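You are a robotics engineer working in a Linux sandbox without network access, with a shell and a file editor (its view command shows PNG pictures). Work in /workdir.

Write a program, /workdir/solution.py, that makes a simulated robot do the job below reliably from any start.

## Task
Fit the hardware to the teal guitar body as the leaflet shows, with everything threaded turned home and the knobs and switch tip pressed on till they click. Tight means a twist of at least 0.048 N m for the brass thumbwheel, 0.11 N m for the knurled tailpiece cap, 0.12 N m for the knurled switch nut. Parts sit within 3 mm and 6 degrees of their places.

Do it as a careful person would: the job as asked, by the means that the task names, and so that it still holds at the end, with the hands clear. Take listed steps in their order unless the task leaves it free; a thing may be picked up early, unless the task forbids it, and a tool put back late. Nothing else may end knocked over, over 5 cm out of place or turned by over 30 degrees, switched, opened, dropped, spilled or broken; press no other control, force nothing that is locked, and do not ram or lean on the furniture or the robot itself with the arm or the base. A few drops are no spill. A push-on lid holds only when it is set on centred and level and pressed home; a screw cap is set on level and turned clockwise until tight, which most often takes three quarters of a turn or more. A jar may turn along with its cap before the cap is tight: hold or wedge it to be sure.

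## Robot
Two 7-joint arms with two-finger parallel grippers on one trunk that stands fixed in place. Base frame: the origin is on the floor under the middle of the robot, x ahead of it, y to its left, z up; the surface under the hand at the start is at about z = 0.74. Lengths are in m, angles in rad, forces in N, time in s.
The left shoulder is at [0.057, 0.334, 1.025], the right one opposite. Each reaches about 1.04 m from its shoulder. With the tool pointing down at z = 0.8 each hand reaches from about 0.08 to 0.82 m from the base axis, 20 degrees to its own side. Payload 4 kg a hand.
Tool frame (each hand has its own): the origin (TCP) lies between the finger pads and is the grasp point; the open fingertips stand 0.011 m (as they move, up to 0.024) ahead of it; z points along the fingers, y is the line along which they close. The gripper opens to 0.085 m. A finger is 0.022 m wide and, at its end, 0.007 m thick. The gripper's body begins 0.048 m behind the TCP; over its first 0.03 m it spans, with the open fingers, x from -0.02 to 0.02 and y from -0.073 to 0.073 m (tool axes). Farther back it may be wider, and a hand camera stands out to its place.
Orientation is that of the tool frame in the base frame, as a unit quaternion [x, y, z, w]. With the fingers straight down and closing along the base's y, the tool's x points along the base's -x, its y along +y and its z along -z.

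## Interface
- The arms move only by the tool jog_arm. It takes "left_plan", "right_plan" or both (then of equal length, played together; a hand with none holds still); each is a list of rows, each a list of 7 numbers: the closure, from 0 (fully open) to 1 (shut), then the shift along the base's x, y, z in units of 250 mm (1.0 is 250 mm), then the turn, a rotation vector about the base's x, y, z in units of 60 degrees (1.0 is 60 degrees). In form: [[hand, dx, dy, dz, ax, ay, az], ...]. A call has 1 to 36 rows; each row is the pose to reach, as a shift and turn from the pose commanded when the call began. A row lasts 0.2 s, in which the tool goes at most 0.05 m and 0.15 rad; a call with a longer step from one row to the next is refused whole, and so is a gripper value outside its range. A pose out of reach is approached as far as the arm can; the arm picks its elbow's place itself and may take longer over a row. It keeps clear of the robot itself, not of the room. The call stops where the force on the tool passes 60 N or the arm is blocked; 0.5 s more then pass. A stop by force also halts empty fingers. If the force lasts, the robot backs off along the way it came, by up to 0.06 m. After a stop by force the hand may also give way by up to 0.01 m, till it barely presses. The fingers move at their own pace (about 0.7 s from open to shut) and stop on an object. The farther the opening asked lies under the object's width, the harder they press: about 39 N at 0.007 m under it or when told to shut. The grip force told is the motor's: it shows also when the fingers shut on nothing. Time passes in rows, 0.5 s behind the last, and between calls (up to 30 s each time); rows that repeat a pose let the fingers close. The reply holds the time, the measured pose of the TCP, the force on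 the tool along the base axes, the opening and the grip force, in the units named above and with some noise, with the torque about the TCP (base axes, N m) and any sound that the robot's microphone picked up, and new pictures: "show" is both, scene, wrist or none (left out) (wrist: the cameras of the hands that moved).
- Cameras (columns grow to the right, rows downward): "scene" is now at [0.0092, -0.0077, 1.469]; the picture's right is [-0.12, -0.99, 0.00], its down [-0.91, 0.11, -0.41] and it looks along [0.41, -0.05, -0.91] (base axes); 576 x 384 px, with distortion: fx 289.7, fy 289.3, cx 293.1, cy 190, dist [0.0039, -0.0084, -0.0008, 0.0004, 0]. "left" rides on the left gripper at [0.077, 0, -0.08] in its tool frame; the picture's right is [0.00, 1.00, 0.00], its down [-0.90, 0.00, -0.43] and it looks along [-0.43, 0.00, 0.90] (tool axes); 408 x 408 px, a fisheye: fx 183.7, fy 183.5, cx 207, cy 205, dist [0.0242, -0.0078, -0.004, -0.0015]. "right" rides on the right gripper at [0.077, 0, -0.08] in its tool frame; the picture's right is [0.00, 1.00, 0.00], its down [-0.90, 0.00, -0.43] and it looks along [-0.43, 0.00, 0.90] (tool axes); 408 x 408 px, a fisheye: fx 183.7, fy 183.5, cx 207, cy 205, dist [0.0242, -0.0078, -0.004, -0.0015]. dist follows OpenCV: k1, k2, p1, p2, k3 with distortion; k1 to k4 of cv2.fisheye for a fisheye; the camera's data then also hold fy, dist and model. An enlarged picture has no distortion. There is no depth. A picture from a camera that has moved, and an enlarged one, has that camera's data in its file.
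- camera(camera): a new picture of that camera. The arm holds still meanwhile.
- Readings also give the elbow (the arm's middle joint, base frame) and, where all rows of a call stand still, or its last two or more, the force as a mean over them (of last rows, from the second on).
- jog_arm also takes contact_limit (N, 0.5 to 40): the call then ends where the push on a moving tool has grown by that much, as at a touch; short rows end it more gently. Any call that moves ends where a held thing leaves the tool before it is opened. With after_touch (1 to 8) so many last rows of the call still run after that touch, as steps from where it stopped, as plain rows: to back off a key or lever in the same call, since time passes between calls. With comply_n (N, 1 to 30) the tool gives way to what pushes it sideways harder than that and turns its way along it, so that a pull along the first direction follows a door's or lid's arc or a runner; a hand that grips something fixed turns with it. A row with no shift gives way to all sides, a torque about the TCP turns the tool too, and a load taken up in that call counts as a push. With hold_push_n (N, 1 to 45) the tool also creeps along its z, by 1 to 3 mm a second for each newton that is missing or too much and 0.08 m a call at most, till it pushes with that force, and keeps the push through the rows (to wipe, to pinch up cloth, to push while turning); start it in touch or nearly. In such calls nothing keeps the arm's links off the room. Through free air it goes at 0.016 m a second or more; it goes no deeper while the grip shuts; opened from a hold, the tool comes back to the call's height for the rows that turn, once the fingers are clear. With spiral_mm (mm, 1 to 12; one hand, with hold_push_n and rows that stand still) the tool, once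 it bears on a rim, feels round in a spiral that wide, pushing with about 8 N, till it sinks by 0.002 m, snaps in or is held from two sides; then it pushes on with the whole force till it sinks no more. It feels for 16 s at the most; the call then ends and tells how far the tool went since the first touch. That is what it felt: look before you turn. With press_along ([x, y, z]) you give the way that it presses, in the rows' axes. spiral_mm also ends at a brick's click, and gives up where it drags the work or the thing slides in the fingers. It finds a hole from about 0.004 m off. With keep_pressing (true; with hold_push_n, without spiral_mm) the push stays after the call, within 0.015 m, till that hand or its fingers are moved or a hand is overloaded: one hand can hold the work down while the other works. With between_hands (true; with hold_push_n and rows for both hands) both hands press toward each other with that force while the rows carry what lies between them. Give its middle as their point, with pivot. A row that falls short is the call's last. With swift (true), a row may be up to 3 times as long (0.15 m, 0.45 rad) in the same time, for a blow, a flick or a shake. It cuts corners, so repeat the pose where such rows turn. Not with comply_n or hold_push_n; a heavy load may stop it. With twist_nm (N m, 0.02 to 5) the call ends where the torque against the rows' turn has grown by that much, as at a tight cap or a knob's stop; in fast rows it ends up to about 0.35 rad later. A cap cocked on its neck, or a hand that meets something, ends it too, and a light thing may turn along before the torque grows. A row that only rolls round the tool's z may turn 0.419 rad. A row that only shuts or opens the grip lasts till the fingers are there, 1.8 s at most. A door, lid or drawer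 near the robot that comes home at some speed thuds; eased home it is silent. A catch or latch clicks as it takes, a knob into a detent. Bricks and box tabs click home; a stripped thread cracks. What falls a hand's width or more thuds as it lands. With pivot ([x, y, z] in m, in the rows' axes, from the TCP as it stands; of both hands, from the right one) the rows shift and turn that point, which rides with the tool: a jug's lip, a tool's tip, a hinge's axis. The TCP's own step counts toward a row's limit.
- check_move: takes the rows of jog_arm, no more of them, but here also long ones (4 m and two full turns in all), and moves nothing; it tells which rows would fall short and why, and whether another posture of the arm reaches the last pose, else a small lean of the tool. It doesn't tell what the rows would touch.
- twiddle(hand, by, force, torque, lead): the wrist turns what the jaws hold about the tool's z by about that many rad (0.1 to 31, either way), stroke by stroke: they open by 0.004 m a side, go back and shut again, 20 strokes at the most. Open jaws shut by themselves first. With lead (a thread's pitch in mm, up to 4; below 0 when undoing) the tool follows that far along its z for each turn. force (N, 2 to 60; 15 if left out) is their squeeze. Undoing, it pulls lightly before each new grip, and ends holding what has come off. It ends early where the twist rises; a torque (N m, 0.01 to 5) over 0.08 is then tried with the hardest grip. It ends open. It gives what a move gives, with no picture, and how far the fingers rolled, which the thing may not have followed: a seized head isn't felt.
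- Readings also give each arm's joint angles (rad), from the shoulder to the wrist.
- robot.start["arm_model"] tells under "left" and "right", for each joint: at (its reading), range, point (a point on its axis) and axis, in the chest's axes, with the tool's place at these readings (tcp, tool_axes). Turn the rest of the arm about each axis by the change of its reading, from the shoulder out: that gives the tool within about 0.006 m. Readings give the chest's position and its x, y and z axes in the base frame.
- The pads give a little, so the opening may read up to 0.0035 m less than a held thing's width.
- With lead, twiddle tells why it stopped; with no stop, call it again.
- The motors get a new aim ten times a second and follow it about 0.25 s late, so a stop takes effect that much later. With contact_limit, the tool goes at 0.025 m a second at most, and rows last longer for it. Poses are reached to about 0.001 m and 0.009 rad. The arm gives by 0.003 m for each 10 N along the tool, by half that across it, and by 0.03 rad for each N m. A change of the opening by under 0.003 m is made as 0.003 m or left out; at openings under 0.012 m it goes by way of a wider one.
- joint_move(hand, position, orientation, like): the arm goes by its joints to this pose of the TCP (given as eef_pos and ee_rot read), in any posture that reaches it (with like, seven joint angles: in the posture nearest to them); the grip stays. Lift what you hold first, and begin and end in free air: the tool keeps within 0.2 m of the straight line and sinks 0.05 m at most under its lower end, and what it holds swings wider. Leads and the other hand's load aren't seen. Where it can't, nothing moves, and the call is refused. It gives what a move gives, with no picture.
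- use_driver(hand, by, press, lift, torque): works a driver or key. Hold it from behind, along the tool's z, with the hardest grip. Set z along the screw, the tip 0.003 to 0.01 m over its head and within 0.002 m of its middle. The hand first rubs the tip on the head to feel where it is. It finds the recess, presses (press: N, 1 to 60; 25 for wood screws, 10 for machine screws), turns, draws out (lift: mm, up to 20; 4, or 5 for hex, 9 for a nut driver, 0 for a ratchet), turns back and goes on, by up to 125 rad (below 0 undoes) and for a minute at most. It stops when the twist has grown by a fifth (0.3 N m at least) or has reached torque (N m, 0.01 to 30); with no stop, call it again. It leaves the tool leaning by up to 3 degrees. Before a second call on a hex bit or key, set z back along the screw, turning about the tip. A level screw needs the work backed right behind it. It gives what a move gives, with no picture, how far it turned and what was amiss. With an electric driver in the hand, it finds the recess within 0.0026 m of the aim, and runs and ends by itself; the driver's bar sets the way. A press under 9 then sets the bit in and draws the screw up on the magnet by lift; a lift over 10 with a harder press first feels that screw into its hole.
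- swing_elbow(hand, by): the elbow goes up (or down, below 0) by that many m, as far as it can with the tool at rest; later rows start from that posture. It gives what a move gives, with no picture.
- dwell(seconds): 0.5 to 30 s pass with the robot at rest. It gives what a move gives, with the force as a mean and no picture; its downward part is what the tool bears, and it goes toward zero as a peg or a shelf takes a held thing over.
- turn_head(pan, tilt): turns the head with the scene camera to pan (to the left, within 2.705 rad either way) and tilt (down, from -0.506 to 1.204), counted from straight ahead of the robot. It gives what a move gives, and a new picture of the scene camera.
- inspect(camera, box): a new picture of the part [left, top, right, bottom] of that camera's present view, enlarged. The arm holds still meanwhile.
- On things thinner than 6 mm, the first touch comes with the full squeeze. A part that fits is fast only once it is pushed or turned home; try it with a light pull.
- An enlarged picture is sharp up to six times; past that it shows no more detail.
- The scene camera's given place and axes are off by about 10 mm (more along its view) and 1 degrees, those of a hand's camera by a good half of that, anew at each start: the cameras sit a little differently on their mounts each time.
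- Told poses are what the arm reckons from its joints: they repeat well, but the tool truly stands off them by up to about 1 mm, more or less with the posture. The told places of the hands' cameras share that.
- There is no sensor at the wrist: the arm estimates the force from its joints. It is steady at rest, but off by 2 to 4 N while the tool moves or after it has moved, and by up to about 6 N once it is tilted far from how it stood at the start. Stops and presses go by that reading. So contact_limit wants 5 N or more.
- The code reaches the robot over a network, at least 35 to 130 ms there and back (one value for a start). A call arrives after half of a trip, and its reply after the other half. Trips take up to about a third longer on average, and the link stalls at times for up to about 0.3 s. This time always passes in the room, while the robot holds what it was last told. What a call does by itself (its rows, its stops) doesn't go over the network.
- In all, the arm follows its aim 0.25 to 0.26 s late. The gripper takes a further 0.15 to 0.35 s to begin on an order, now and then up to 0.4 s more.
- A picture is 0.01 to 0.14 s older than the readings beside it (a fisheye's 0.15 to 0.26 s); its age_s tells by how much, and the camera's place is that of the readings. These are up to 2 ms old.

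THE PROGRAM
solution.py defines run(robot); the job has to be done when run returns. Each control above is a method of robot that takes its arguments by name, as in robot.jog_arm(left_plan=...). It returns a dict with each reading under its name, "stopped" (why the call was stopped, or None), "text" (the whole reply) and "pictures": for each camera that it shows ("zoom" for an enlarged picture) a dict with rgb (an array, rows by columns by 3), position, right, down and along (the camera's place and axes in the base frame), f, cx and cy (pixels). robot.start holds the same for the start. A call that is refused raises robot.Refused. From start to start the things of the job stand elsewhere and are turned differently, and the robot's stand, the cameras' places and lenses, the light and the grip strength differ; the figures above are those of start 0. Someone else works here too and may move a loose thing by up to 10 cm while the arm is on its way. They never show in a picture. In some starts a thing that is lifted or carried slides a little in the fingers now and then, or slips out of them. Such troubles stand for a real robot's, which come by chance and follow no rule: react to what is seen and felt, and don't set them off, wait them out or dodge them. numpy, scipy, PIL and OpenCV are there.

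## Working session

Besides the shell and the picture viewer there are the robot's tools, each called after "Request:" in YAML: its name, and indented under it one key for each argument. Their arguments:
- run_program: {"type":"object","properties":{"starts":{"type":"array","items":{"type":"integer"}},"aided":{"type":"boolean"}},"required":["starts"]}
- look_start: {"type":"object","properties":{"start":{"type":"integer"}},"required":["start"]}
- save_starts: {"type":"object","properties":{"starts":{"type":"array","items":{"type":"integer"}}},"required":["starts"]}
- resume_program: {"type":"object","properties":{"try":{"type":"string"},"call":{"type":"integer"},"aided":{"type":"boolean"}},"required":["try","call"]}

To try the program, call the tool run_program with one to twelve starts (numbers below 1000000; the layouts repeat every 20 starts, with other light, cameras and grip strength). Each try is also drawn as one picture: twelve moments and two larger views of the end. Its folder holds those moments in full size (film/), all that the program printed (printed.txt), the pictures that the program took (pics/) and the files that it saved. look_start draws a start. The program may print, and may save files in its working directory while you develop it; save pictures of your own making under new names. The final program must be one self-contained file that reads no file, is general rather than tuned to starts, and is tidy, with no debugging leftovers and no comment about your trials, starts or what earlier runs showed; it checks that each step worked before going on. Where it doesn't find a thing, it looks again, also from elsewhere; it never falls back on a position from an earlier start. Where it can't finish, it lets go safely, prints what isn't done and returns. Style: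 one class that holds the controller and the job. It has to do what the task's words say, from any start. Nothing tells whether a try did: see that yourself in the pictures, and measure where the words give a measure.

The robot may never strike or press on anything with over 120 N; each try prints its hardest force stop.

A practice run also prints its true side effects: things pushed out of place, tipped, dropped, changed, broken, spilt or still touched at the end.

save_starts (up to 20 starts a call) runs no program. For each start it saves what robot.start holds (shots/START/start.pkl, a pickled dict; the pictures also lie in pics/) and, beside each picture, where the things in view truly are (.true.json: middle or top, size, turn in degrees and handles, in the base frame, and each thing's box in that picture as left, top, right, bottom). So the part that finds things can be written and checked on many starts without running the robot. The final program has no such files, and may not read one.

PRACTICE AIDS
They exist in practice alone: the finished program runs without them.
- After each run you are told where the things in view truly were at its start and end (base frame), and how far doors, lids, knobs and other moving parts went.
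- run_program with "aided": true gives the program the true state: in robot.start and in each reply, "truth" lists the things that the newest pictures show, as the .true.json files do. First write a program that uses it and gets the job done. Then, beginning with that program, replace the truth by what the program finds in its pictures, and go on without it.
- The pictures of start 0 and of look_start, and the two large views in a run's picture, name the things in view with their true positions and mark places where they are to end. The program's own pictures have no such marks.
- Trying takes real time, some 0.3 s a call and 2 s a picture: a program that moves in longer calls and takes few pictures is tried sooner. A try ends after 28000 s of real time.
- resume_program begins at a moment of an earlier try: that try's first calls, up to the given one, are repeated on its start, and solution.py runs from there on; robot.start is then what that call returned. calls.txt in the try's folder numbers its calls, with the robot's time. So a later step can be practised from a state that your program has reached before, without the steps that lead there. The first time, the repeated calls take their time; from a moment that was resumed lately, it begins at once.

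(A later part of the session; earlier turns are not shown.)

```bash
cd /workdir && cat src/job.py src/end.py devtail.py
```

```text
    # ------------------------------------------------------------ setting in place

    def place_of(self, seat):
        """A seat's pose on the bench. A ring goes round its pickup wherever in the cavity that sits."""
        place = self.body @ seat.pose
        if seat.kind is RING:
            for under in self.seats:
                if under.part and under.kind in (BLACK, SILVER) and (under.pose[:2, 3] == seat.pose[:2, 3]).all():
                    turn = wrap(heading((inverse(place) @ under.part.pose)[:3, 0]), math.pi)
                    place = placed(place @ spin(z=turn), (*middle_of(under.kind, under.part.pose)[:2], place[2, 3]))
        return place

    def plan_entry(self, hand, seat, angles=None):
        """The tool's pose when it lets the held part go on its seat, turned to leave the hand most room."""
        part, options = self.held[hand], []
        skin, laid = gripper_skin(part.span), shift(z=seat.rest - seat.pose[2, 3]) @ self.place_of(seat)
        for angle in angles or np.arange(0, 2 * math.pi, math.pi / 12 if part.kind.round else math.pi):
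            tool = laid @ spin(z=angle) @ inverse(part.in_hand)
            above = max(self.body[2, 3] + 0.5 - apply(tool, skin)[:, 2].min(), 0)
            if above < max(seat.entry - seat.rest - 2, 0.5) and tool[2, 2] < -0.85:
                options.append(Record(tool=shift(z=above) @ tool, widths=(part.span + 8, part.span), angle=angle,
                                      foot=seat.rest + above, cost=0))
        entry = self.choose(hand, options)
        if entry is None:
            raise Setback(f"the {part.kind.name} can't go on as it is held")
        return entry

    def sight_seat(self, views, seat, search, carried=()):
        """Brings the body's pose, and that of a pickup in the seat, up to date. Tells whether the views bear it out."""
        spot = seat.pose[:3, 3]
        body, fit = self.fit_body(views, spot, 60, search, carried)
        self.note("target", apply(body, spot) - apply(self.body, spot), math.degrees(turn_of(body @ inverse(self.body))[2]), "fit", fit)
        self.show("target", views[-2:], [(BODY, body)])
        if fit < 0.4:
            return False
        self.move_body(body)
        for under in self.seats:
            if seat.kind is RING and under.part and under.kind in (BLACK, SILVER) and (under.pose[:2, 3] == spot[:2]).all():
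                under.part.pose, fit = fit_part(under.kind, under.part.pose, views, True, others=[(BODY, body), *carried])
                self.note("pickup", twist_of(inverse(self.body @ under.pose) @ under.part.pose), fit)
        return True

    def line_up(self, hand, seat):
        """Brings the held part over its seat, with both in one picture. Gives the plan for lowering it."""
        kind, spot = seat.kind, seat.pose[:3, 3]
        corners = [(x * kind.half[0], y * kind.half[1], z) for x in (-1, 1) for y in (-1, 1) for z in (0, seat.entry)]
        for attempt in range(2):
            if attempt:
                self.refind_body(hand)
            entry, region = self.plan_entry(hand, seat), apply(self.body @ shift(*spot[:2]), corners)
            views = self.views_round(hand, region, split_yaw(entry.tool)[0], 10)
            if self.sight_seat(views, seat, 5):
                break
        else:
            raise Setback(f"the place for the {kind.name} wasn't made out")
        top = max([seat.entry] + [s.z[-1] for s in FITTINGS if norm(s.at - spot[:2]) < 3])
        for attempt in range(4):
            entry = self.plan_entry(hand, seat, None if attempt else [entry.angle])
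            self.travel(hand, shift(z=top + 9 - entry.foot) @ entry.tool)
            part = self.held[hand]
            view = self.look(hand, np.vstack([region, outline_of(kind, self.tool(hand) @ part.in_hand)]), 8)
            if self.fit_held(hand, view) < 2.5:
                if not self.sight_seat(views + [view], seat, 0, [(kind.solids, view.tool @ part.in_hand)]):
                    raise Setback("the body has moved")
                return self.plan_entry(hand, seat, [entry.angle])
        raise Setback(f"the {kind.name} keeps shifting in the fingers")

    def circle(self, hand, radius):
        """Rubs the held part round on what it stands on, so that it can slip in."""
        centre = self.aim[hand]
        rows = [shift(radius * min(i / 3, 1) * math.cos(i * 0.7), radius * min(i / 3, 1) * math.sin(i * 0.7), -3) @ centre for i in range(12)]
        self.jog(hand, rows + [shift(z=-3) @ centre, shift(z=-1) @ centre])

    def insert(self, hand, seat, entry):
        """Lowers the held part onto its seat, feeling round for the way in where it catches, and lets it go."""
        self.move(hand, shift(z=seat.entry + 3 - entry.foot) @ entry.tool, pace=0.15)
        self.note("over entry", twist_of(inverse(entry.tool) @ self.tool(hand)) * [1, 1, 1, 57, 57, 57], "yaw", split_yaw(entry.tool)[0])
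        shallow = seat.entry - entry.foot < 2
        for radius in (0, 1.2, 2.0, 2.8, 3.6):
            if radius:
                self.circle(hand, radius)
            self.feel(hand, placed(self.aim[hand], (*self.aim[hand][:2, 3], entry.tool[2, 3] - 2)), 1.8)
            foot = entry.foot + self.tool(hand)[2, 3] - entry.tool[2, 3]
            self.note("lowered", radius, "foot", foot, "wanted", entry.foot, self.tool(hand)[:2, 3] - entry.tool[:2, 3], self.state[hand + "_ft_force"], self.width(hand))
            entered = foot < (entry.foot + 1.5 if shallow else seat.entry - 1.3)
            if entered and (radius or (foot < entry.foot + 1.8 and not shallow)):
                break
        if not entered or not self.holding(hand):
            raise Setback(f"the {seat.kind.name} didn't go on")
        part = self.held[hand]
        self.let_go(hand)
        if seat.rest > seat.pose[2, 3]:
            part.pose = placed(self.body, (*part.pose[:2, 3], self.body[2, 3] + seat.rest))
        else:
            part.pose = self.place_of(seat) @ spin(z=entry.angle)
        seat.part, seat.fast = part, seat.rest == seat.pose[2, 3]

    # ------------------------------------------------------------ making fast

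    def screw(self, hand, seat):
        """Turns a threaded part down in long light strokes, then tightens it till the wrist feels the twist."""
        part, span = seat.part, seat.kind.span
        spot = (*part.pose[:2, 3], self.body[2, 3] + seat.tips + tip_reach(span))
        centre = upright(spot, easy_yaw(hand, spot))
        self.open_to(hand, span + 8)
        self.travel(hand, self.raised(hand, centre, 3, 2))
        centre = centre @ spin(z=-SIDE[hand] * self.state[hand + "_joint angles"][6])
        self.move(hand, placed(centre, self.aim[hand][:3, 3]))
        if self.feel(hand, centre, 4) > 2:
            raise Setback(f"the fingers didn't get round the {seat.kind.name}")
        loose, light = self.closure[hand], 1 - (span - 3.5) / FULL_OPEN
        rolls = [(a, 0, loose) for a in 0.385 * np.arange(1, 8)] + [(2.695, 0, light), (2.695, -1, light)]
        rolls += [(a, -1, light) for a in 0.385 * np.arange(6, -8, -1)] + [(-2.695, -1, loose), (-2.695, 0, loose)]
        rolls += [(a, 0, loose) for a in 0.385 * np.arange(-6, 1)]
        for _ in range(5 if part.misses == 0 or part.pose[2, 3] > self.body[2, 3] + seat.rest - 1 else 0):
            start = self.aim[hand]
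            stopped = self.jog(hand, [start @ shift(z=-down) @ spin(z=-a) for a, down, _ in rolls], [grip for *_, grip in rolls])
            self.note("strokes", stopped, self.tool(hand)[:3, 3] - centre[:3, 3], self.state[hand + "_joint angles"][6], self.state[hand + "_ft_force"])
            if stopped:
                raise Setback(f"turning the {seat.kind.name} was stopped: {stopped}")
        part.pose = placed(part.pose, (*part.pose[:2, 3], self.body[2, 3] + seat.pose[2, 3]))
        stops = 0
        for _ in range(6):
            stopped = self.act("twiddle", hand=hand, by=8.0, force=15, torque=seat.twist, lead=0.3) or ""
            self.aim[hand] = self.tool(hand)
            stops = stops + 1 if "twist" in stopped else 0
            if stops == 2:
                break
        self.open_to(hand, span + 9)
        self.back_off(hand, 35)
        if stops < 2:
            raise Setback(f"the {seat.kind.name} didn't come tight")

    def press(self, hand, seat):
        """Pushes a knob or the tip on with the shut fingertips till it clicks."""
        part = seat.part
        spot = (*part.pose[:2, 3], self.body[2, 3] + seat.pose[2, 3] + seat.kind.height + tip_reach(0))
        home = upright(spot, split_yaw(self.aim[hand])[0])
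        self.travel(hand, self.raised(hand, home, 6, 12))
        self.grip(hand, 0)
        clicks = self.clicks
        self.feel(hand, shift(z=-3) @ home, 2)
        self.note("touched top", self.tool(hand)[2, 3] - home[2, 3])
        for depth in (11, 4, 4, 4, 4, 4):
            stopped = self.jog(hand, [shift(z=-min(2.5 * i, depth)) @ self.aim[hand] for i in range(1, depth // 2 + 2)])
            self.note("pressed", self.tool(hand)[2, 3] - home[2, 3], self.state[hand + "_ft_force"], self.clicks - clicks, stopped)
            if stopped or self.clicks > clicks or self.state[hand + "_ft_force"][2] > 40:
                break
        sunk = self.tool(hand)[2, 3] < home[2, 3] - 0.3
        self.back_off(hand, 55)
        self.open_to(hand, 40)
        if self.clicks == clicks and not sunk:
            raise Setback(f"the {seat.kind.name} didn't click")
        part.pose = placed(part.pose, (*part.pose[:2, 3], self.body[2, 3] + seat.pose[2, 3]))

    def misplacement(self, seat, T):
        """How far off its place a part is, as a share of what is allowed."""
        off = inverse(self.body @ seat.pose) @ righted(seat.kind, T)
        turned = 0 if seat.kind.round else wrap(heading(off[:3, 0]), math.pi)
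        return max(norm(middle_of(seat.kind, off) - UP * seat.kind.height / 2) / 3, math.degrees(math.hypot(tilt_of(off), turned)) / 6)

    def check(self, hand, seat):
        """Looks whether a part sits in its place. One that doesn't counts as loose again."""
        part, kind = seat.part, seat.kind
        outline, yaw = outline_of(kind, part.pose), split_yaw(self.aim[hand])[0]
        self.open_to(hand, max(kind.span + 14, 40))
        self.station(hand, middle_of(kind, part.pose) + apply(spin(z=yaw), (45, 0, 160)), yaw)
        views = [self.look(hand, outline, 12)]
        others = [([BODY[0]] + RECESSES, self.body)] + self.fitted(seat)
        pose, fit = fit_part(kind, part.pose, views, True, others=others)
        self.note("checked", twist_of(inverse(self.body @ seat.pose) @ pose)[:3], self.misplacement(seat, pose), "fit", fit, "colour", off_colour(kind, colour_of(kind, pose, views)))
        self.show("check", views, [(kind.solids, pose)])
        if fit < 0.65 or self.misplacement(seat, pose) > 0.6:
            views += self.views_round(hand, outline, yaw, 25)
            body, body_fit = self.fit_body(views, seat.pose[:3, 3], 80, 4)
            if body_fit > 0.5:
                self.move_body(body)
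            pose, fit = settle(kind, part.pose, views, [self.body[2, 3] + seat.pose[2, 3]], others)
            self.note("checked again", twist_of(inverse(self.body @ seat.pose) @ pose) * [1, 1, 1, 57, 57, 57], self.misplacement(seat, pose), "fit", fit, body_fit)
            self.show("recheck", views, [(kind.solids, pose)])
        part.pose = pose
        if fit < 0.4 or self.misplacement(seat, pose) > 0.85:
            seat.part = None
            part.misses += 1
            raise Setback(f"the {kind.name} doesn't sit right")

    # ------------------------------------------------------------ the job

    def recover(self, hand):
        """Brings a hand out of a setback: clear of the work, with nothing between its fingers."""
        self.rest(1.5)
        part = self.held[hand]
        if part and not self.holding(hand):
            part.last_seen, self.held[hand] = middle_of(part.kind, self.tool(hand) @ part.in_hand), None
        if self.held[hand] is None:
            self.grip(hand, max(self.width(hand) + 6, part.span + 4 if part else 0))
        if self.headroom([apply(self.tool(hand), self.bulk(hand))], [10]).min() < 12 or part:
            self.back_off(hand)
        if self.held[hand]:
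            self.set_down(hand)

    def next_part(self, hand, kind):
        """A loose part of that kind: first one that has gone astray, else the easiest to take."""
        loose = [p for p in self.loose() if p.kind is kind]
        astray = [p for p in loose if p.last_seen is not None]
        known = [p for p in loose if p.pose is not None]
        part = min(astray or known or loose, key=lambda p: p.misses + (0 if p.pose is None else tilt_of(p.pose)))
        if part.pose is None:
            self.search(hand, part)
        return part

    def fit(self, hand, seat):
        """Takes a seat as far on toward done as it goes."""
        while seat.part is None:
            if self.pick(hand, self.next_part(hand, seat.kind)):
                self.insert(hand, seat, self.line_up(hand, seat))
            else:
                self.held[hand].misses += 2 * (self.held[hand].misses > 0)
                self.set_down(hand)
                return
        if not seat.fast:
            (self.press if seat.pressed else self.screw)(hand, seat)
            seat.fast = True
        self.check(hand, seat)
        seat.done = True

    def persist(self, hand, step, done, attempts):
        """Repeats a step till it is done, recovering from each setback."""
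        shaken = False
        for _ in range(attempts):
            try:
                if shaken:
                    self.recover(hand)
                shaken = False
                self.take_turn(hand)
                step()
            except (Setback, ValueError, cv2.error) as setback:
                print(f"Setback: {setback}.")
                self.note("SETBACK", setback, "" if isinstance(setback, Setback) else traceback.format_exc())
                shaken = True
            if not shaken and done():
                return True
        return False

    def get_ready(self, hand):
        if hand == HANDS[0]:
            self.find_body(hand)
        self.calibrate(hand)
        if not self.fixtures:
            self.station(hand, (*(self.body[:2, 3] + (40, 0)), self.table + 380), lean=-0.8)
            self.fixtures += find_leaflet(self.look(hand), self.body, self.table)
        self.take_stock(hand)

    def work(self):
        for hand in HANDS:
            if not self.persist(hand, lambda: self.get_ready(hand), lambda: True, 3):
                return
        for seat in self.seats:
            hand = seat.kind.hand
            self.note("=====", seat.kind.name, self.seats.index(seat))
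            if not self.persist(hand, lambda: self.fit(hand, seat), lambda: seat.done, 8):
                self.persist(hand, lambda: self.recover(hand), lambda: True, 2)

    def finish(self):
        """Takes both hands clear and tells what is left undone."""
        for hand in sorted(self.working):
            self.persist(hand, lambda: self.park(hand), lambda: True, 3)
        undone = [seat.kind.name for seat in self.seats if not seat.done]
        print("Not done: " + ", ".join(undone) + "." if undone else "All parts are fitted.")


def run(robot):
    job = GuitarJob(robot)
    job.work()
    job.finish()


import pickle, time, traceback
np.set_printoptions(precision=2, suppress=True, linewidth=220)
LOG = open('log.txt', 'w'); T0 = time.time(); SHOWN = []; CALLS = [0]
def pack(v): return {k: (vars(x) if k == 'lens' else x) for k, x in vars(v).items() if k not in ('image', 'field')}
def _note(self, *words):
    text = ' '.join(f'{w:.2f}' if isinstance(w, float) else f'{w[0]:.2f} {w[1]}' if isinstance(w, tuple) and len(w) == 2 and isinstance(w[1], np.ndarray) else str(w) for w in words)
    print(f"[{self.state['time']:.0f}s {time.time() - T0:.0f}r #{CALLS[0]}]", text, file=LOG, flush=True)
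def _show(self, tag, views, items):
    ims = []
    for v in views:
        im = np.ascontiguousarray(cv2.resize(v.rgb[:, :, ::-1], (408, 408)))
        for sol, T in items:
            for u in project(v.lens, apply(inverse(v.camera) @ T, sight(v, sol, T, step=2.0).points)) * 408 / np.array(v.lens.size):
                if abs(u).max() < 1e4: cv2.circle(im, (int(u[0] * 8), int(u[1] * 8)), 4, (255, 0, 255), -1, cv2.LINE_AA, 3)
        ims.append(im)
    name = f"{len(SHOWN):03d}_{tag}"; SHOWN.append(name)
    cv2.imwrite(name + '.jpg', np.hstack(ims), [1, 88])
    pickle.dump(dict(views=[{**pack(v), 'rgb': cv2.imencode('.jpg', v.rgb, [1, 97, cv2.IMWRITE_JPEG_SAMPLING_FACTOR, cv2.IMWRITE_JPEG_SAMPLING_FACTOR_444])[1]} for v in views], poses=[T for _, T in items], job=snapshot(self)), open(name + '.pkl', 'wb'))
    self.note('  ->', name)
def snapshot(j):
    P = {id(p): i for i, p in enumerate(j.parts)}
    return dict(correction=j.correction, bias=j.bias, aim=j.aim, closure=j.closure, table=j.table, body=j.body, boards=j.boards, fixtures=j.fixtures, working=j.working, nudged=j.nudged,
        held={h: P.get(id(p)) for h, p in j.held.items()}, parts=[{k: v for k, v in vars(p).items() if k != 'kind'} for p in j.parts],
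        seats=[(P.get(id(s.part)), s.fast, s.done) for s in j.seats], calls=CALLS[0], time=j.state['time'], mirages=[(k.name, s) for k, s in j.mirages])
def restore(j, d):
    for k in ('correction', 'bias', 'aim', 'closure', 'table', 'body', 'boards', 'fixtures', 'working', 'nudged'): setattr(j, k, d[k])
    for p, v in zip(j.parts, d['parts']): vars(p).update(v)
    j.held = {h: None if i is None else j.parts[i] for h, i in d['held'].items()}
    for s, (i, fast, done) in zip(j.seats, d['seats']): s.part, s.fast, s.done = None if i is None else j.parts[i], fast, done
    return j
def _reply(self, name):
    lines = [l for l in self.state['text'].split('chest axes')[-1].split('\n')[1:] if l and 'so far' not in l and 'head pan' not in l and "force on the tool changed" not in l]
    if lines: self.note('   ', name, lines)
_call = GuitarJob.call
def _counted(self, name, **a):
    r = _call(self, name, **a); CALLS[0] += 1; return r
GuitarJob.note, GuitarJob.show, GuitarJob.note_reply, GuitarJob.call = _note, _show, _reply, _counted
```

```bash
cd /workdir && cat src/shapes.py src/fit.py
```

```text
# ---------------------------------------------------------------- what the things look like (mm)

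def block(a, b, corner, z0, z1, **options):
    return solid([(corner, z0), (corner, z1)], core=(a - corner, b - corner), **options)


def drum(r, z0, z1, **options):
    return solid([(r, z0), (r, z1)], **options)


def pin(r, z0, z1, at):
    return solid([(r, z0), (r, z1 - 1), (r - 1, z1)], at=at, rims=[1, 2])


def poles(r, z):
    return [drum(r, z - 0.1, z, at=(10.2 * i - 25.5, y), rims=[1], sides=False) for i in range(6) for y in (9.5, -9.5)]


def kind(name, hand, solids, half, height, tone, wall, span, bite, rests=(0,), rights=30, flips=False, bonus=0.0):
    """A sort of part: z is its way up, x its length; `flips` if it is the same upside down.

    The pads take it by a `wall` (from and to which height), `span` apart and best `bite` deep. It `rests` at some
    tilts, and let go at a tilt under `rights` it stands up. `bonus` favours it over plainer shapes in a search.
    """
    return Record(name=name, hand=hand, solids=solids, half=half, height=height, tone=tone, wall=wall, span=span, bite=bite,
                  rests=rests, rights=rights, flips=flips, bonus=bonus, round=half[0] == half[1])


TIPPED = 30
TONES = {"grey": ((0.28, 0.6), (0.85, 1.12), (0.75, 1.15)), "metal": ((0.22, 2), (0.75, 1.15), (0.42, 1.2)),
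         "silver": ((0.45, 2), (0.75, 1.15), (0.42, 1.2)), "black": ((0, 0.27), (0.75, 1.2), (0.55, 1.3)),
         "cream": ((0.35, 2), (0.8, 1.08), (0.5, 0.92)), "brass": ((0.35, 2), (0.7, 1.05), (0.25, 0.8)),
         "amber": ((0.35, 2), (0.4, 0.78), (0, 0.27))}
PAD = kind("foam pad", "right", [block(32.9, 16.8, 0.5, 0, 11.8)], (33, 17), 12, "grey", (0, 11.8), 33.6, 6.8, rights=45, flips=True)
SILVER = kind("silver pickup", "right", [block(34.7, 18.8, 3, 0, 27.5)] + poles(2.45, 27.7),
              (35, 19), 28, "silver", (0, 27.5), 37.6, 9, rights=40, bonus=0.15)
BLACK = kind("black pickup", "right", [block(34.9, 18.9, 3, 0, 24.1)]
             + [block(34.9, 9.15, 9.15, 24.1, 27.3, at=(0, y), rims=[1]) for y in (9.5, -9.5)] + poles(2.35, 27.8),
             (35, 19), 28, "black", (0, 24.1), 37.8, 6.1, rights=40, bonus=0.1)
RING = kind("pickup ring", "right", [block(43.8, 23.3, 3, 0, 8.9), block(35.7, 19.7, 2, 0, 8.9, hollow=True)],
            (44, 23.5), 9, "cream", (0, 8.9), 46.6, 7.4, rights=50, flips=True, bonus=0.15)
WHEEL = kind("thumbwheel", "left", [drum(8.8, 0, 5), drum(2.65, 0, 5, hollow=True)],
             (9, 9), 5, "brass", (0, 5), 17.6, 5.5, rights=45, flips=True)
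BRIDGE = kind("saddle bridge", "left", [block(43.8, 6.75, 0.3, 0, 8.8)] + [drum(3.15, 0, 8.8, at=(x, 0), hollow=True) for x in (37, -37)],
              (44, 7), 10, "metal", (0, 8.8), 13.5, 7.3, (0, 90), rights=42)
BAR = kind("tailpiece", "left", [block(50.7, 8.85, 0.3, 0, 13.7)] + [drum(4.6, 0, 13.7, at=(x, 0), hollow=True) for x in (41, -41)],
           (51, 9), 14, "metal", (0, 13.7), 17.7, 11.7, (0, 90), rights=42, flips=True)
CAP = kind("tailpiece cap", "left", [drum(7.85, 0, 13.8, knurled=True), drum(4.1, 0, 10, hollow=True, rims=[0])],
           (8, 8), 14, "metal", (0, 13.8), 15.7, 11.8, (0, TIPPED, 90, 180), 36)
JACK = kind("jack plate", "left", [solid([(8.1, 0), (9.6, 1.3), (9.6, 19.5)], rims=[1]),
                                   solid([(16, 19.5), (16, 20.3), (15, 21.6)], rims=[2]), drum(7.5, 21.6, 24.1),
                                   drum(4.6, 24.1, 25.4, rims=[1]), drum(3.2, 10, 25.4, hollow=True, rims=[1])],
            (16, 16), 25.4, "metal", (19.5, 21), 32, 4, (0, 71), rights=12, bonus=0.15)
WASHER = kind("switch washer", "right", [drum(15, 0, 2), drum(6.4, 0, 2, hollow=True)],
              (15, 15), 2, "cream", (0, 2), 30, 4.5, rights=50, flips=True)
NUT = kind("switch nut", "right", [drum(9.7, 0, 6), drum(6.3, 0, 6, hollow=True)],
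           (10, 10), 6, "metal", (0, 6), 19.4, 5.8, rights=45, flips=True)
KNOB = [solid([(11.3, 0), (11.9, 0.6), (11.55, 14), (10.2, 16.2)], rims=[0, 3]), drum(5.8, 16.2, 16.6, rims=[1], sides=False),
        drum(3.1, 0, 12, hollow=True, rims=[0])]
AMBER, VOLUME = (kind(tone + " knob", "left", KNOB, (11.8, 11.8), 16.6, tone, (0.6, 14), 23.5, 11, (0, TIPPED, 90, 180), 35, bonus=0.08)
                 for tone in ("amber", "black"))
TIP = kind("switch tip", "right", [solid([(3.8, 0), (5, 4.2), (5, 13.9), (3.8, 17.2)], rims=[0, 3]), drum(2.1, 0, 10, hollow=True, rims=[0])],
           (5, 5), 17.2, "cream", (4.2, 13.9), 10, 9.9, (0, 90, 180), rights=11)

# The body's frame lies in its face: x across, y toward the tail.
BODY_HEIGHT = 44.0
CAVITY_DEPTH = 26.0
BRIDGE_CAVITY, NECK_CAVITY = (0, 29.3), (0, -56.7)
POSTS, STUDS = [(37, 81.3), (-37, 81.3)], [(41, 129.3), (-41, 129.3)]
POTS = [(-114, 133.3), (-118, 85.3), (-104, 38.3), (-90, -8.7)]
SWITCH, JACK_HOLE = (-92, -60.7), (-72, 173.3)
FITTINGS = (
    [s for at in POSTS for s in (drum(5.2, 0, 2.5, at=at, rims=[1], sides=False), pin(2.45, 2.5, 19, at))]
    + [s for at in STUDS for s in (drum(7, 0, 3, at=at, rims=[1], sides=False), pin(3.95, 3, 25, at))]
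    + [s for at in POTS for s in (drum(5.5, 0, 2, at=at, rims=[], sides=False), pin(2.95, 2, 16, at))]
    + [solid([(5.95, 0), (5.95, 7.2), (5.3, 7.9)], at=SWITCH, rims=[0, 2]), drum(3.4, 7.9, 13.4, at=SWITCH, rims=[1]),
       pin(1.95, 13.4, 26, SWITCH)])
RECESSES = (
    [block(36, 20, 3, -CAVITY_DEPTH, 0, at=at, hollow=True, rims=[1]) for at in (BRIDGE_CAVITY, NECK_CAVITY)]
    + [block(28, 37, 3, -15.7, 0, at=(0, -135), hollow=True, rims=[]),
       drum(10.3, -25, 0, at=JACK_HOLE, hollow=True, rims=[1])]
    + [drum(2.1, -15.8, -15.7, at=(x, y), hollow=True, rims=[1]) for x in (18, -18) for y in (-110.7, -152.7)])
BODY = [block(110, 190, 1, -BODY_HEIGHT, 0, rims=[], sides=False)] + RECESSES + FITTINGS
OUTLINE = np.array([(x, y, 0.0) for x, y in (
    (-86, 206), (-118, 186), (-138, 166), (-153, 136), (-158, 105), (-154, 71), (-132, 6), (-126, -48), (-131, -119),
    (-124, -148), (-112, -158), (-100, -156), (-74, -128), (-62, -125), (-48, -131), (-40, -146), (-34, -171), (33, -172),
    (43, -156), (58, -160), (69, -172), (78, -200), (92, -219), (108, -212), (119, -198), (128, -170), (128, -142),
    (110, -70), (108, -44), (114, -16), (144, 39), (156, 74), (158, 112), (148, 148), (120, 182), (88, 204), (44, 216),
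    (0, 220), (-55, 214))])


def beyond_rim(body, point):
    """How far outside the body's outline a point lies."""
    return -cv2.pointPolygonTest(np.float32(OUTLINE[:, :2]), tuple(apply(inverse(body), (*point[:2], 0))[:2]), True)


BOARD_HEIGHT, STAND_HEIGHT = 8.0, 7.0
BOARD = [block(160, 100, 0.5, 0, BOARD_HEIGHT, rims=[1], sides=False)]
LEAFLET = [block(153, 211, 0.5, -3, 0, at=(153, 0), rims=[1], sides=False)]
LEAFLET_LEAN = spin(y=-math.pi / 3)
RAG_HEIGHT = 130.0
CAMERA_BOX = (30, -25, -130), (105, 25, -68)


def tip_reach(width):
    """How far the fingertips stand ahead of the TCP."""
    return math.sqrt(59.2 ** 2 - (width / 2 - 4.9) ** 2) - 33.4


def gripper_boxes(width):
    """The hand as boxes in the tool's frame: their low and high corners."""
    y, z = width / 2, tip_reach(width)
    half = [((-11, y, z - 37.5), (11, y + 6.7, z)), ((-7, y + 6, z - 38), (7, y + 11, z - 3)),
            ((-7, y + 6, z - 38), (7, y + 15, z - 9)), ((-14, y + 1, z - 60), (14, y + 19, z - 36)),
            ((-20, y + 1, -60), (20, y + 33, z - 42)), ((-20, 0, -90), (20, max(y + 33, 64), -48))]
    boxes = half + [((lo[0], -hi[1], lo[2]), (hi[0], -lo[1], hi[2])) for lo, hi in half]
    return np.array(boxes + [((-40, -44, -200), (40, 44, -80))], float)


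def finger_edges(width):
    """Points and tangents on the edges of the pads that a hand's own camera sees."""
    tip = tip_reach(width)
    back, lines = tip - 37.5, []
    for side in (1, -1):
        face, seam, outer = (side * (width / 2 + y) for y in (0.05, 1.65, 6.65))
        lines += [((11, seam, back), (11, seam, tip - 5), 14), ((11, outer, back), (11, outer, tip - 5), 14),
                  ((-11, face, back), (-11, face, tip - 5), 14), ((11, face, back), (11, outer, back), 6),
                  ((-6, face, tip), (6, face, tip), 8), ((9.6, face, tip - 1.4), (9.6, outer, tip - 1.4), 6),
                  ((-11, face, back), (-11, seam, back), 2), ((11, face, back), (-11, face, back), 8)]
    points = np.vstack([a + np.outer((np.arange(n) + 0.5) / n, np.subtract(b, a)) for a, b, n in lines])
    tangents = np.vstack([np.tile(np.subtract(b, a) / norm(np.subtract(b, a)), (n, 1)) for a, b, n in lines])
    return points, tangents


def gripper_skin(width):
    """Points all over the hand and its camera, in the tool's frame."""
    points = []
    for low, high in [*gripper_boxes(width), CAMERA_BOX]:
        counts = np.ceil(np.subtract(high, low) / (4 if high[2] > -10 else 9)).astype(int) + 1
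        grid = np.stack(np.meshgrid(*map(np.linspace, low, high, counts)), axis=-1).reshape(-1, 3)
        points.append(grid[((grid == low) | (grid == high)).any(axis=1)])
    return np.vstack(points)


def seat(kind, at, home, entry, rest=None, tips=None, twist=None):
    """A part's place on the body, with the heights of its foot: `home`, at the `entry`, and at `rest` when only laid on.

    One that doesn't get home by itself is pressed on, or turned with the fingertips at `tips` up to a `twist` (N m).
    """
    return Record(kind=kind, pose=shift(*at, home), entry=entry, rest=home if rest is None else rest, tips=tips, twist=twist,
                  pressed=rest is not None and twist is None, part=None, fast=False, done=False)


def leaflet_steps():
    return ([seat(PAD, at, -CAVITY_DEPTH, 0) for at in (BRIDGE_CAVITY, NECK_CAVITY)]
            + [seat(BLACK, BRIDGE_CAVITY, -14, 0), seat(SILVER, NECK_CAVITY, -14, 0)]
            + [seat(RING, at, 0, 13) for at in (BRIDGE_CAVITY, NECK_CAVITY)]
            + [seat(WHEEL, at, 3, 19, 6.7, 2.5, 0.09) for at in POSTS]
            + [seat(BAR, (0, STUDS[0][1]), 3, 25), seat(BRIDGE, (0, POSTS[0][1]), 8, 19)]
            + [seat(CAP, at, 17.3, 25, 22.7, 19.5, 0.15) for at in STUDS]
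            + [seat(JACK, JACK_HOLE, -19.5, 0), seat(WASHER, SWITCH, 0, 8), seat(NUT, SWITCH, 2, 8, 7.4, 3.8, 0.165)]
            + [seat(kind, at, 3.2, 16, 4.3) for kind, at in zip((AMBER, AMBER, VOLUME, VOLUME), POTS)]
            + [seat(TIP, SWITCH, 14.2, 26, 21.5)])


# ---------------------------------------------------------------- fitting models to pictures
#
# A sighting holds a view, edge samples of a model, and the chain of poses that carries the samples into the
# camera's frame. A link of the chain is a fixed pose or the name of one that is sought.

def chained(chain, sought):
    T = np.eye(4)
    for link in chain:
        T = T @ (sought[link] if isinstance(link, str) else link)
    return T


def behind_boxes(boxes, eye, points):
    ray = points - eye
    ray = np.where(np.abs(ray) < 1e-9, 1e-9, ray)[:, None]
    a, b = (boxes[:, 0] - eye) / ray, (boxes[:, 1] - eye) / ray
    enter, leave = np.minimum(a, b).max(axis=2), np.maximum(a, b).min(axis=2)
    return ((enter < leave) & (enter < 0.995) & (leave > 0)).any(axis=1)


def sight(view, solids, T, chain=("thing",), step=1.5, others=()):
    """The edges of solids at pose T that this view can show, as a sighting of the poses in `chain`."""
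    eye = apply(inverse(T), view.camera[:3, 3])
    points, tangents = all_edges(solids, eye, step)
    keep = in_frame(view.lens, project(view.lens, apply(inverse(view.camera) @ T, points)), -30)
    points, tangents = points[keep], tangents[keep]
    keep = ~hidden(solids, points, eye)
    for other, at in others:
        M = inverse(at) @ T
        keep &= ~hidden(other, apply(M, points), apply(M, eye), margin=0.3)
    M = inverse(view.tool) @ T
    keep &= ~behind_boxes(gripper_boxes(view.width), apply(M, eye), apply(M, points))
    return Record(view=view, points=points[keep], tangents=tangents[keep], chain=[inverse(view.camera), *chain])


def image_edges(view, M, points, tangents):
    """The samples in the camera's frame, their pixels, the edges' normals there, and which of them can be used."""
    seen = apply(M, points)
    pixels = project(view.lens, seen)
    run = project(view.lens, seen + 0.1 * tangents @ M[:3, :3].T) - pixels
    length = np.linalg.norm(run, axis=1)
    usable = in_frame(view.lens, pixels, 4) & (seen[:, 2] > 20)
    usable &= length > 0.03 * view.lens.fx / np.linalg.norm(seen, axis=1)
    return seen, pixels, run[:, ::-1] * (1, -1) / np.maximum(length, 1e-9)[:, None], usable


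def edge_terms(sighting, M, reach):
    """For each usable sample: where it is, how its pixel follows it, how far off its edge lies, and a weight."""
    view = sighting.view
    seen, pixels, normals, usable = image_edges(view, M, sighting.points, sighting.tangents)
    if usable.sum() < 3:
        return None
    seen, pixels, normals = seen[usable], pixels[usable], normals[usable]
    slope = np.column_stack([((project(view.lens, seen + d) - pixels) * normals).sum(axis=1) / 0.01 for d in 0.01 * np.eye(3)])
    scale = np.linalg.norm(slope, axis=1)
    span = np.maximum(reach * scale, 1.5)
    strength, offset = edge_strength(view, pixels, normals, int(min(np.median(span), 40)) + 1)
    best = np.arange(len(seen)), (strength ** 2 * np.exp(-0.5 * (offset / (0.6 * span[:, None])) ** 2)).argmax(axis=1)
    miss, strength = offset[best], strength[best]
    return Record(seen=seen, slope=slope, miss=miss, usable=usable,
                  weight=strength ** 2 / (1 + (miss / (0.35 * span)) ** 2) ** 2,
                  support=np.minimum(1.25 * strength, 1) * np.exp(-0.5 * (miss / np.maximum(0.4 * scale, 1.0)) ** 2))


def adjust(sightings, sought, priors, reaches):
    """Moves the sought poses till the models' edges lie on those in the pictures, looking less far each round.

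    `priors` gives for each of them a pose and its spread along and about that pose's own axes.
    """
    sought = dict(sought)
    column = {name: slice(6 * i, 6 * i + 6) for i, name in enumerate(priors)}
    for reach in reaches:
        A, b = np.zeros((6 * len(priors),) * 2), np.zeros(6 * len(priors))
        for name, (centre, spread) in priors.items():
            stiffness = np.diag(1 / np.square(spread)) if np.ndim(spread) == 1 else spread
            A[column[name], column[name]] += stiffness
            b[column[name]] += stiffness @ twist_of(inverse(sought[name]) @ centre)
        for s in sightings:
            terms = edge_terms(s, chained(s.chain, sought), reach)
            if terms is None:
                continue
            J = np.zeros((len(terms.miss), len(b)))
            for i, link in enumerate(s.chain):
                if isinstance(link, str) and link in column:
                    M = chained(s.chain[:i + 1], sought)
                    slope = terms.slope @ M[:3, :3]
                    J[:, column[link]] = np.c_[slope, np.cross(apply(inverse(M), terms.seen), slope)]
            weight = terms.weight / max(1.0, reach ** 2)
            A += J.T @ (J * weight[:, None])
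            b += J.T @ (weight * terms.miss)
        step = np.linalg.solve(A, b)
        for name in priors:
            sought[name] = sought[name] @ pose(step[column[name]][:3], step[column[name]][3:])
    return sought


def support(sightings, sought):
    """The share of the models' edges that the pictures bear out."""
    terms = [edge_terms(s, chained(s.chain, sought), 0.6) for s in sightings]
    found = [t.support for t in terms if t is not None]
    return float(np.concatenate(found).sum() / max(sum(map(len, found)), 20)) if found else 0.0


def edge_field(view, angle, tolerance):
    """How strongly each pixel has an edge with its normal at `angle` within `tolerance` pixels."""
    if not hasattr(view, "field"):
        gx, gy = (cv2.Sobel(view.image, cv2.CV_32F, *d) / 8 for d in ((1, 0), (0, 1)))
        c, s = (cv2.GaussianBlur(v.sum(axis=2), (0, 0), 1.0) for v in (gx * gx - gy * gy, 2 * gx * gy))
        power = np.hypot(c, s) + 1e-6
        level = np.sqrt(power)
        ridge = level > 0.8 * cv2.dilate(level, np.ones((3, 3), np.uint8))
        clear = np.maximum(level - 0.8 * view.grain - 0.5, 0) * ridge
        view.field = c / power, s / power, clear / (clear + 1.5 + view.grain)
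    c, s, clear = view.field
    field = clear * np.clip(2.2 * (c * math.cos(2 * angle) + s * math.sin(2 * angle)) - 1.0, 0, 1)
    size = 2 * max(int(round(tolerance)), 1) + 1
    field = cv2.dilate(field.astype(np.float32), cv2.getStructuringElement(cv2.MORPH_ELLIPSE, (size, size)))
    return cv2.blur(field, (size // 2 * 2 - 1,) * 2)


def best_move(sightings, sought, name, turns, shifts, tolerance):
    """Tries every turn with every shift on one sought pose, in its own axes, and gives the best."""
    scores = np.zeros((len(turns), len(shifts)))
    for s in sightings:
        distance = np.linalg.norm(apply(chained(s.chain, sought), s.points), axis=1).mean() if len(s.points) else 1e9
        fields = np.stack([edge_field(s.view, k * math.pi / 8, tolerance * s.view.lens.fx / distance) for k in range(8)])
        lead = chained(s.chain[:[isinstance(link, str) and link == name for link in s.chain].index(True) + 1], sought)
        for i, turn in enumerate(turns):
            M = chained(s.chain, {**sought, name: sought[name] @ turn})
            seen, _, normals, _ = image_edges(s.view, M, s.points, s.tangents)
            bins = np.round(np.arctan2(normals[:, 1], normals[:, 0]) * 8 / math.pi).astype(int) % 8
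            pixels = project(s.view.lens, (seen + (shifts @ lead[:3, :3].T)[:, None]).astype(np.float32))
            u, v = np.clip(np.round(pixels), 0, np.array(s.view.lens.size) - 1).astype(int).transpose(2, 0, 1)
            scores[i] += (fields[bins, v, u] * in_frame(s.view.lens, pixels)).sum(axis=1)
    i, j = np.unravel_index(scores.argmax(), scores.shape)
    return sought[name] @ shift(*shifts[j]) @ turns[i]


def lattice(x, y, z, step):
    axes = [step * np.arange(-int(n / step), int(n / step) + 1) for n in (x, y, z)]
    return np.stack(np.meshgrid(*axes), axis=-1).reshape(-1, 3)
```

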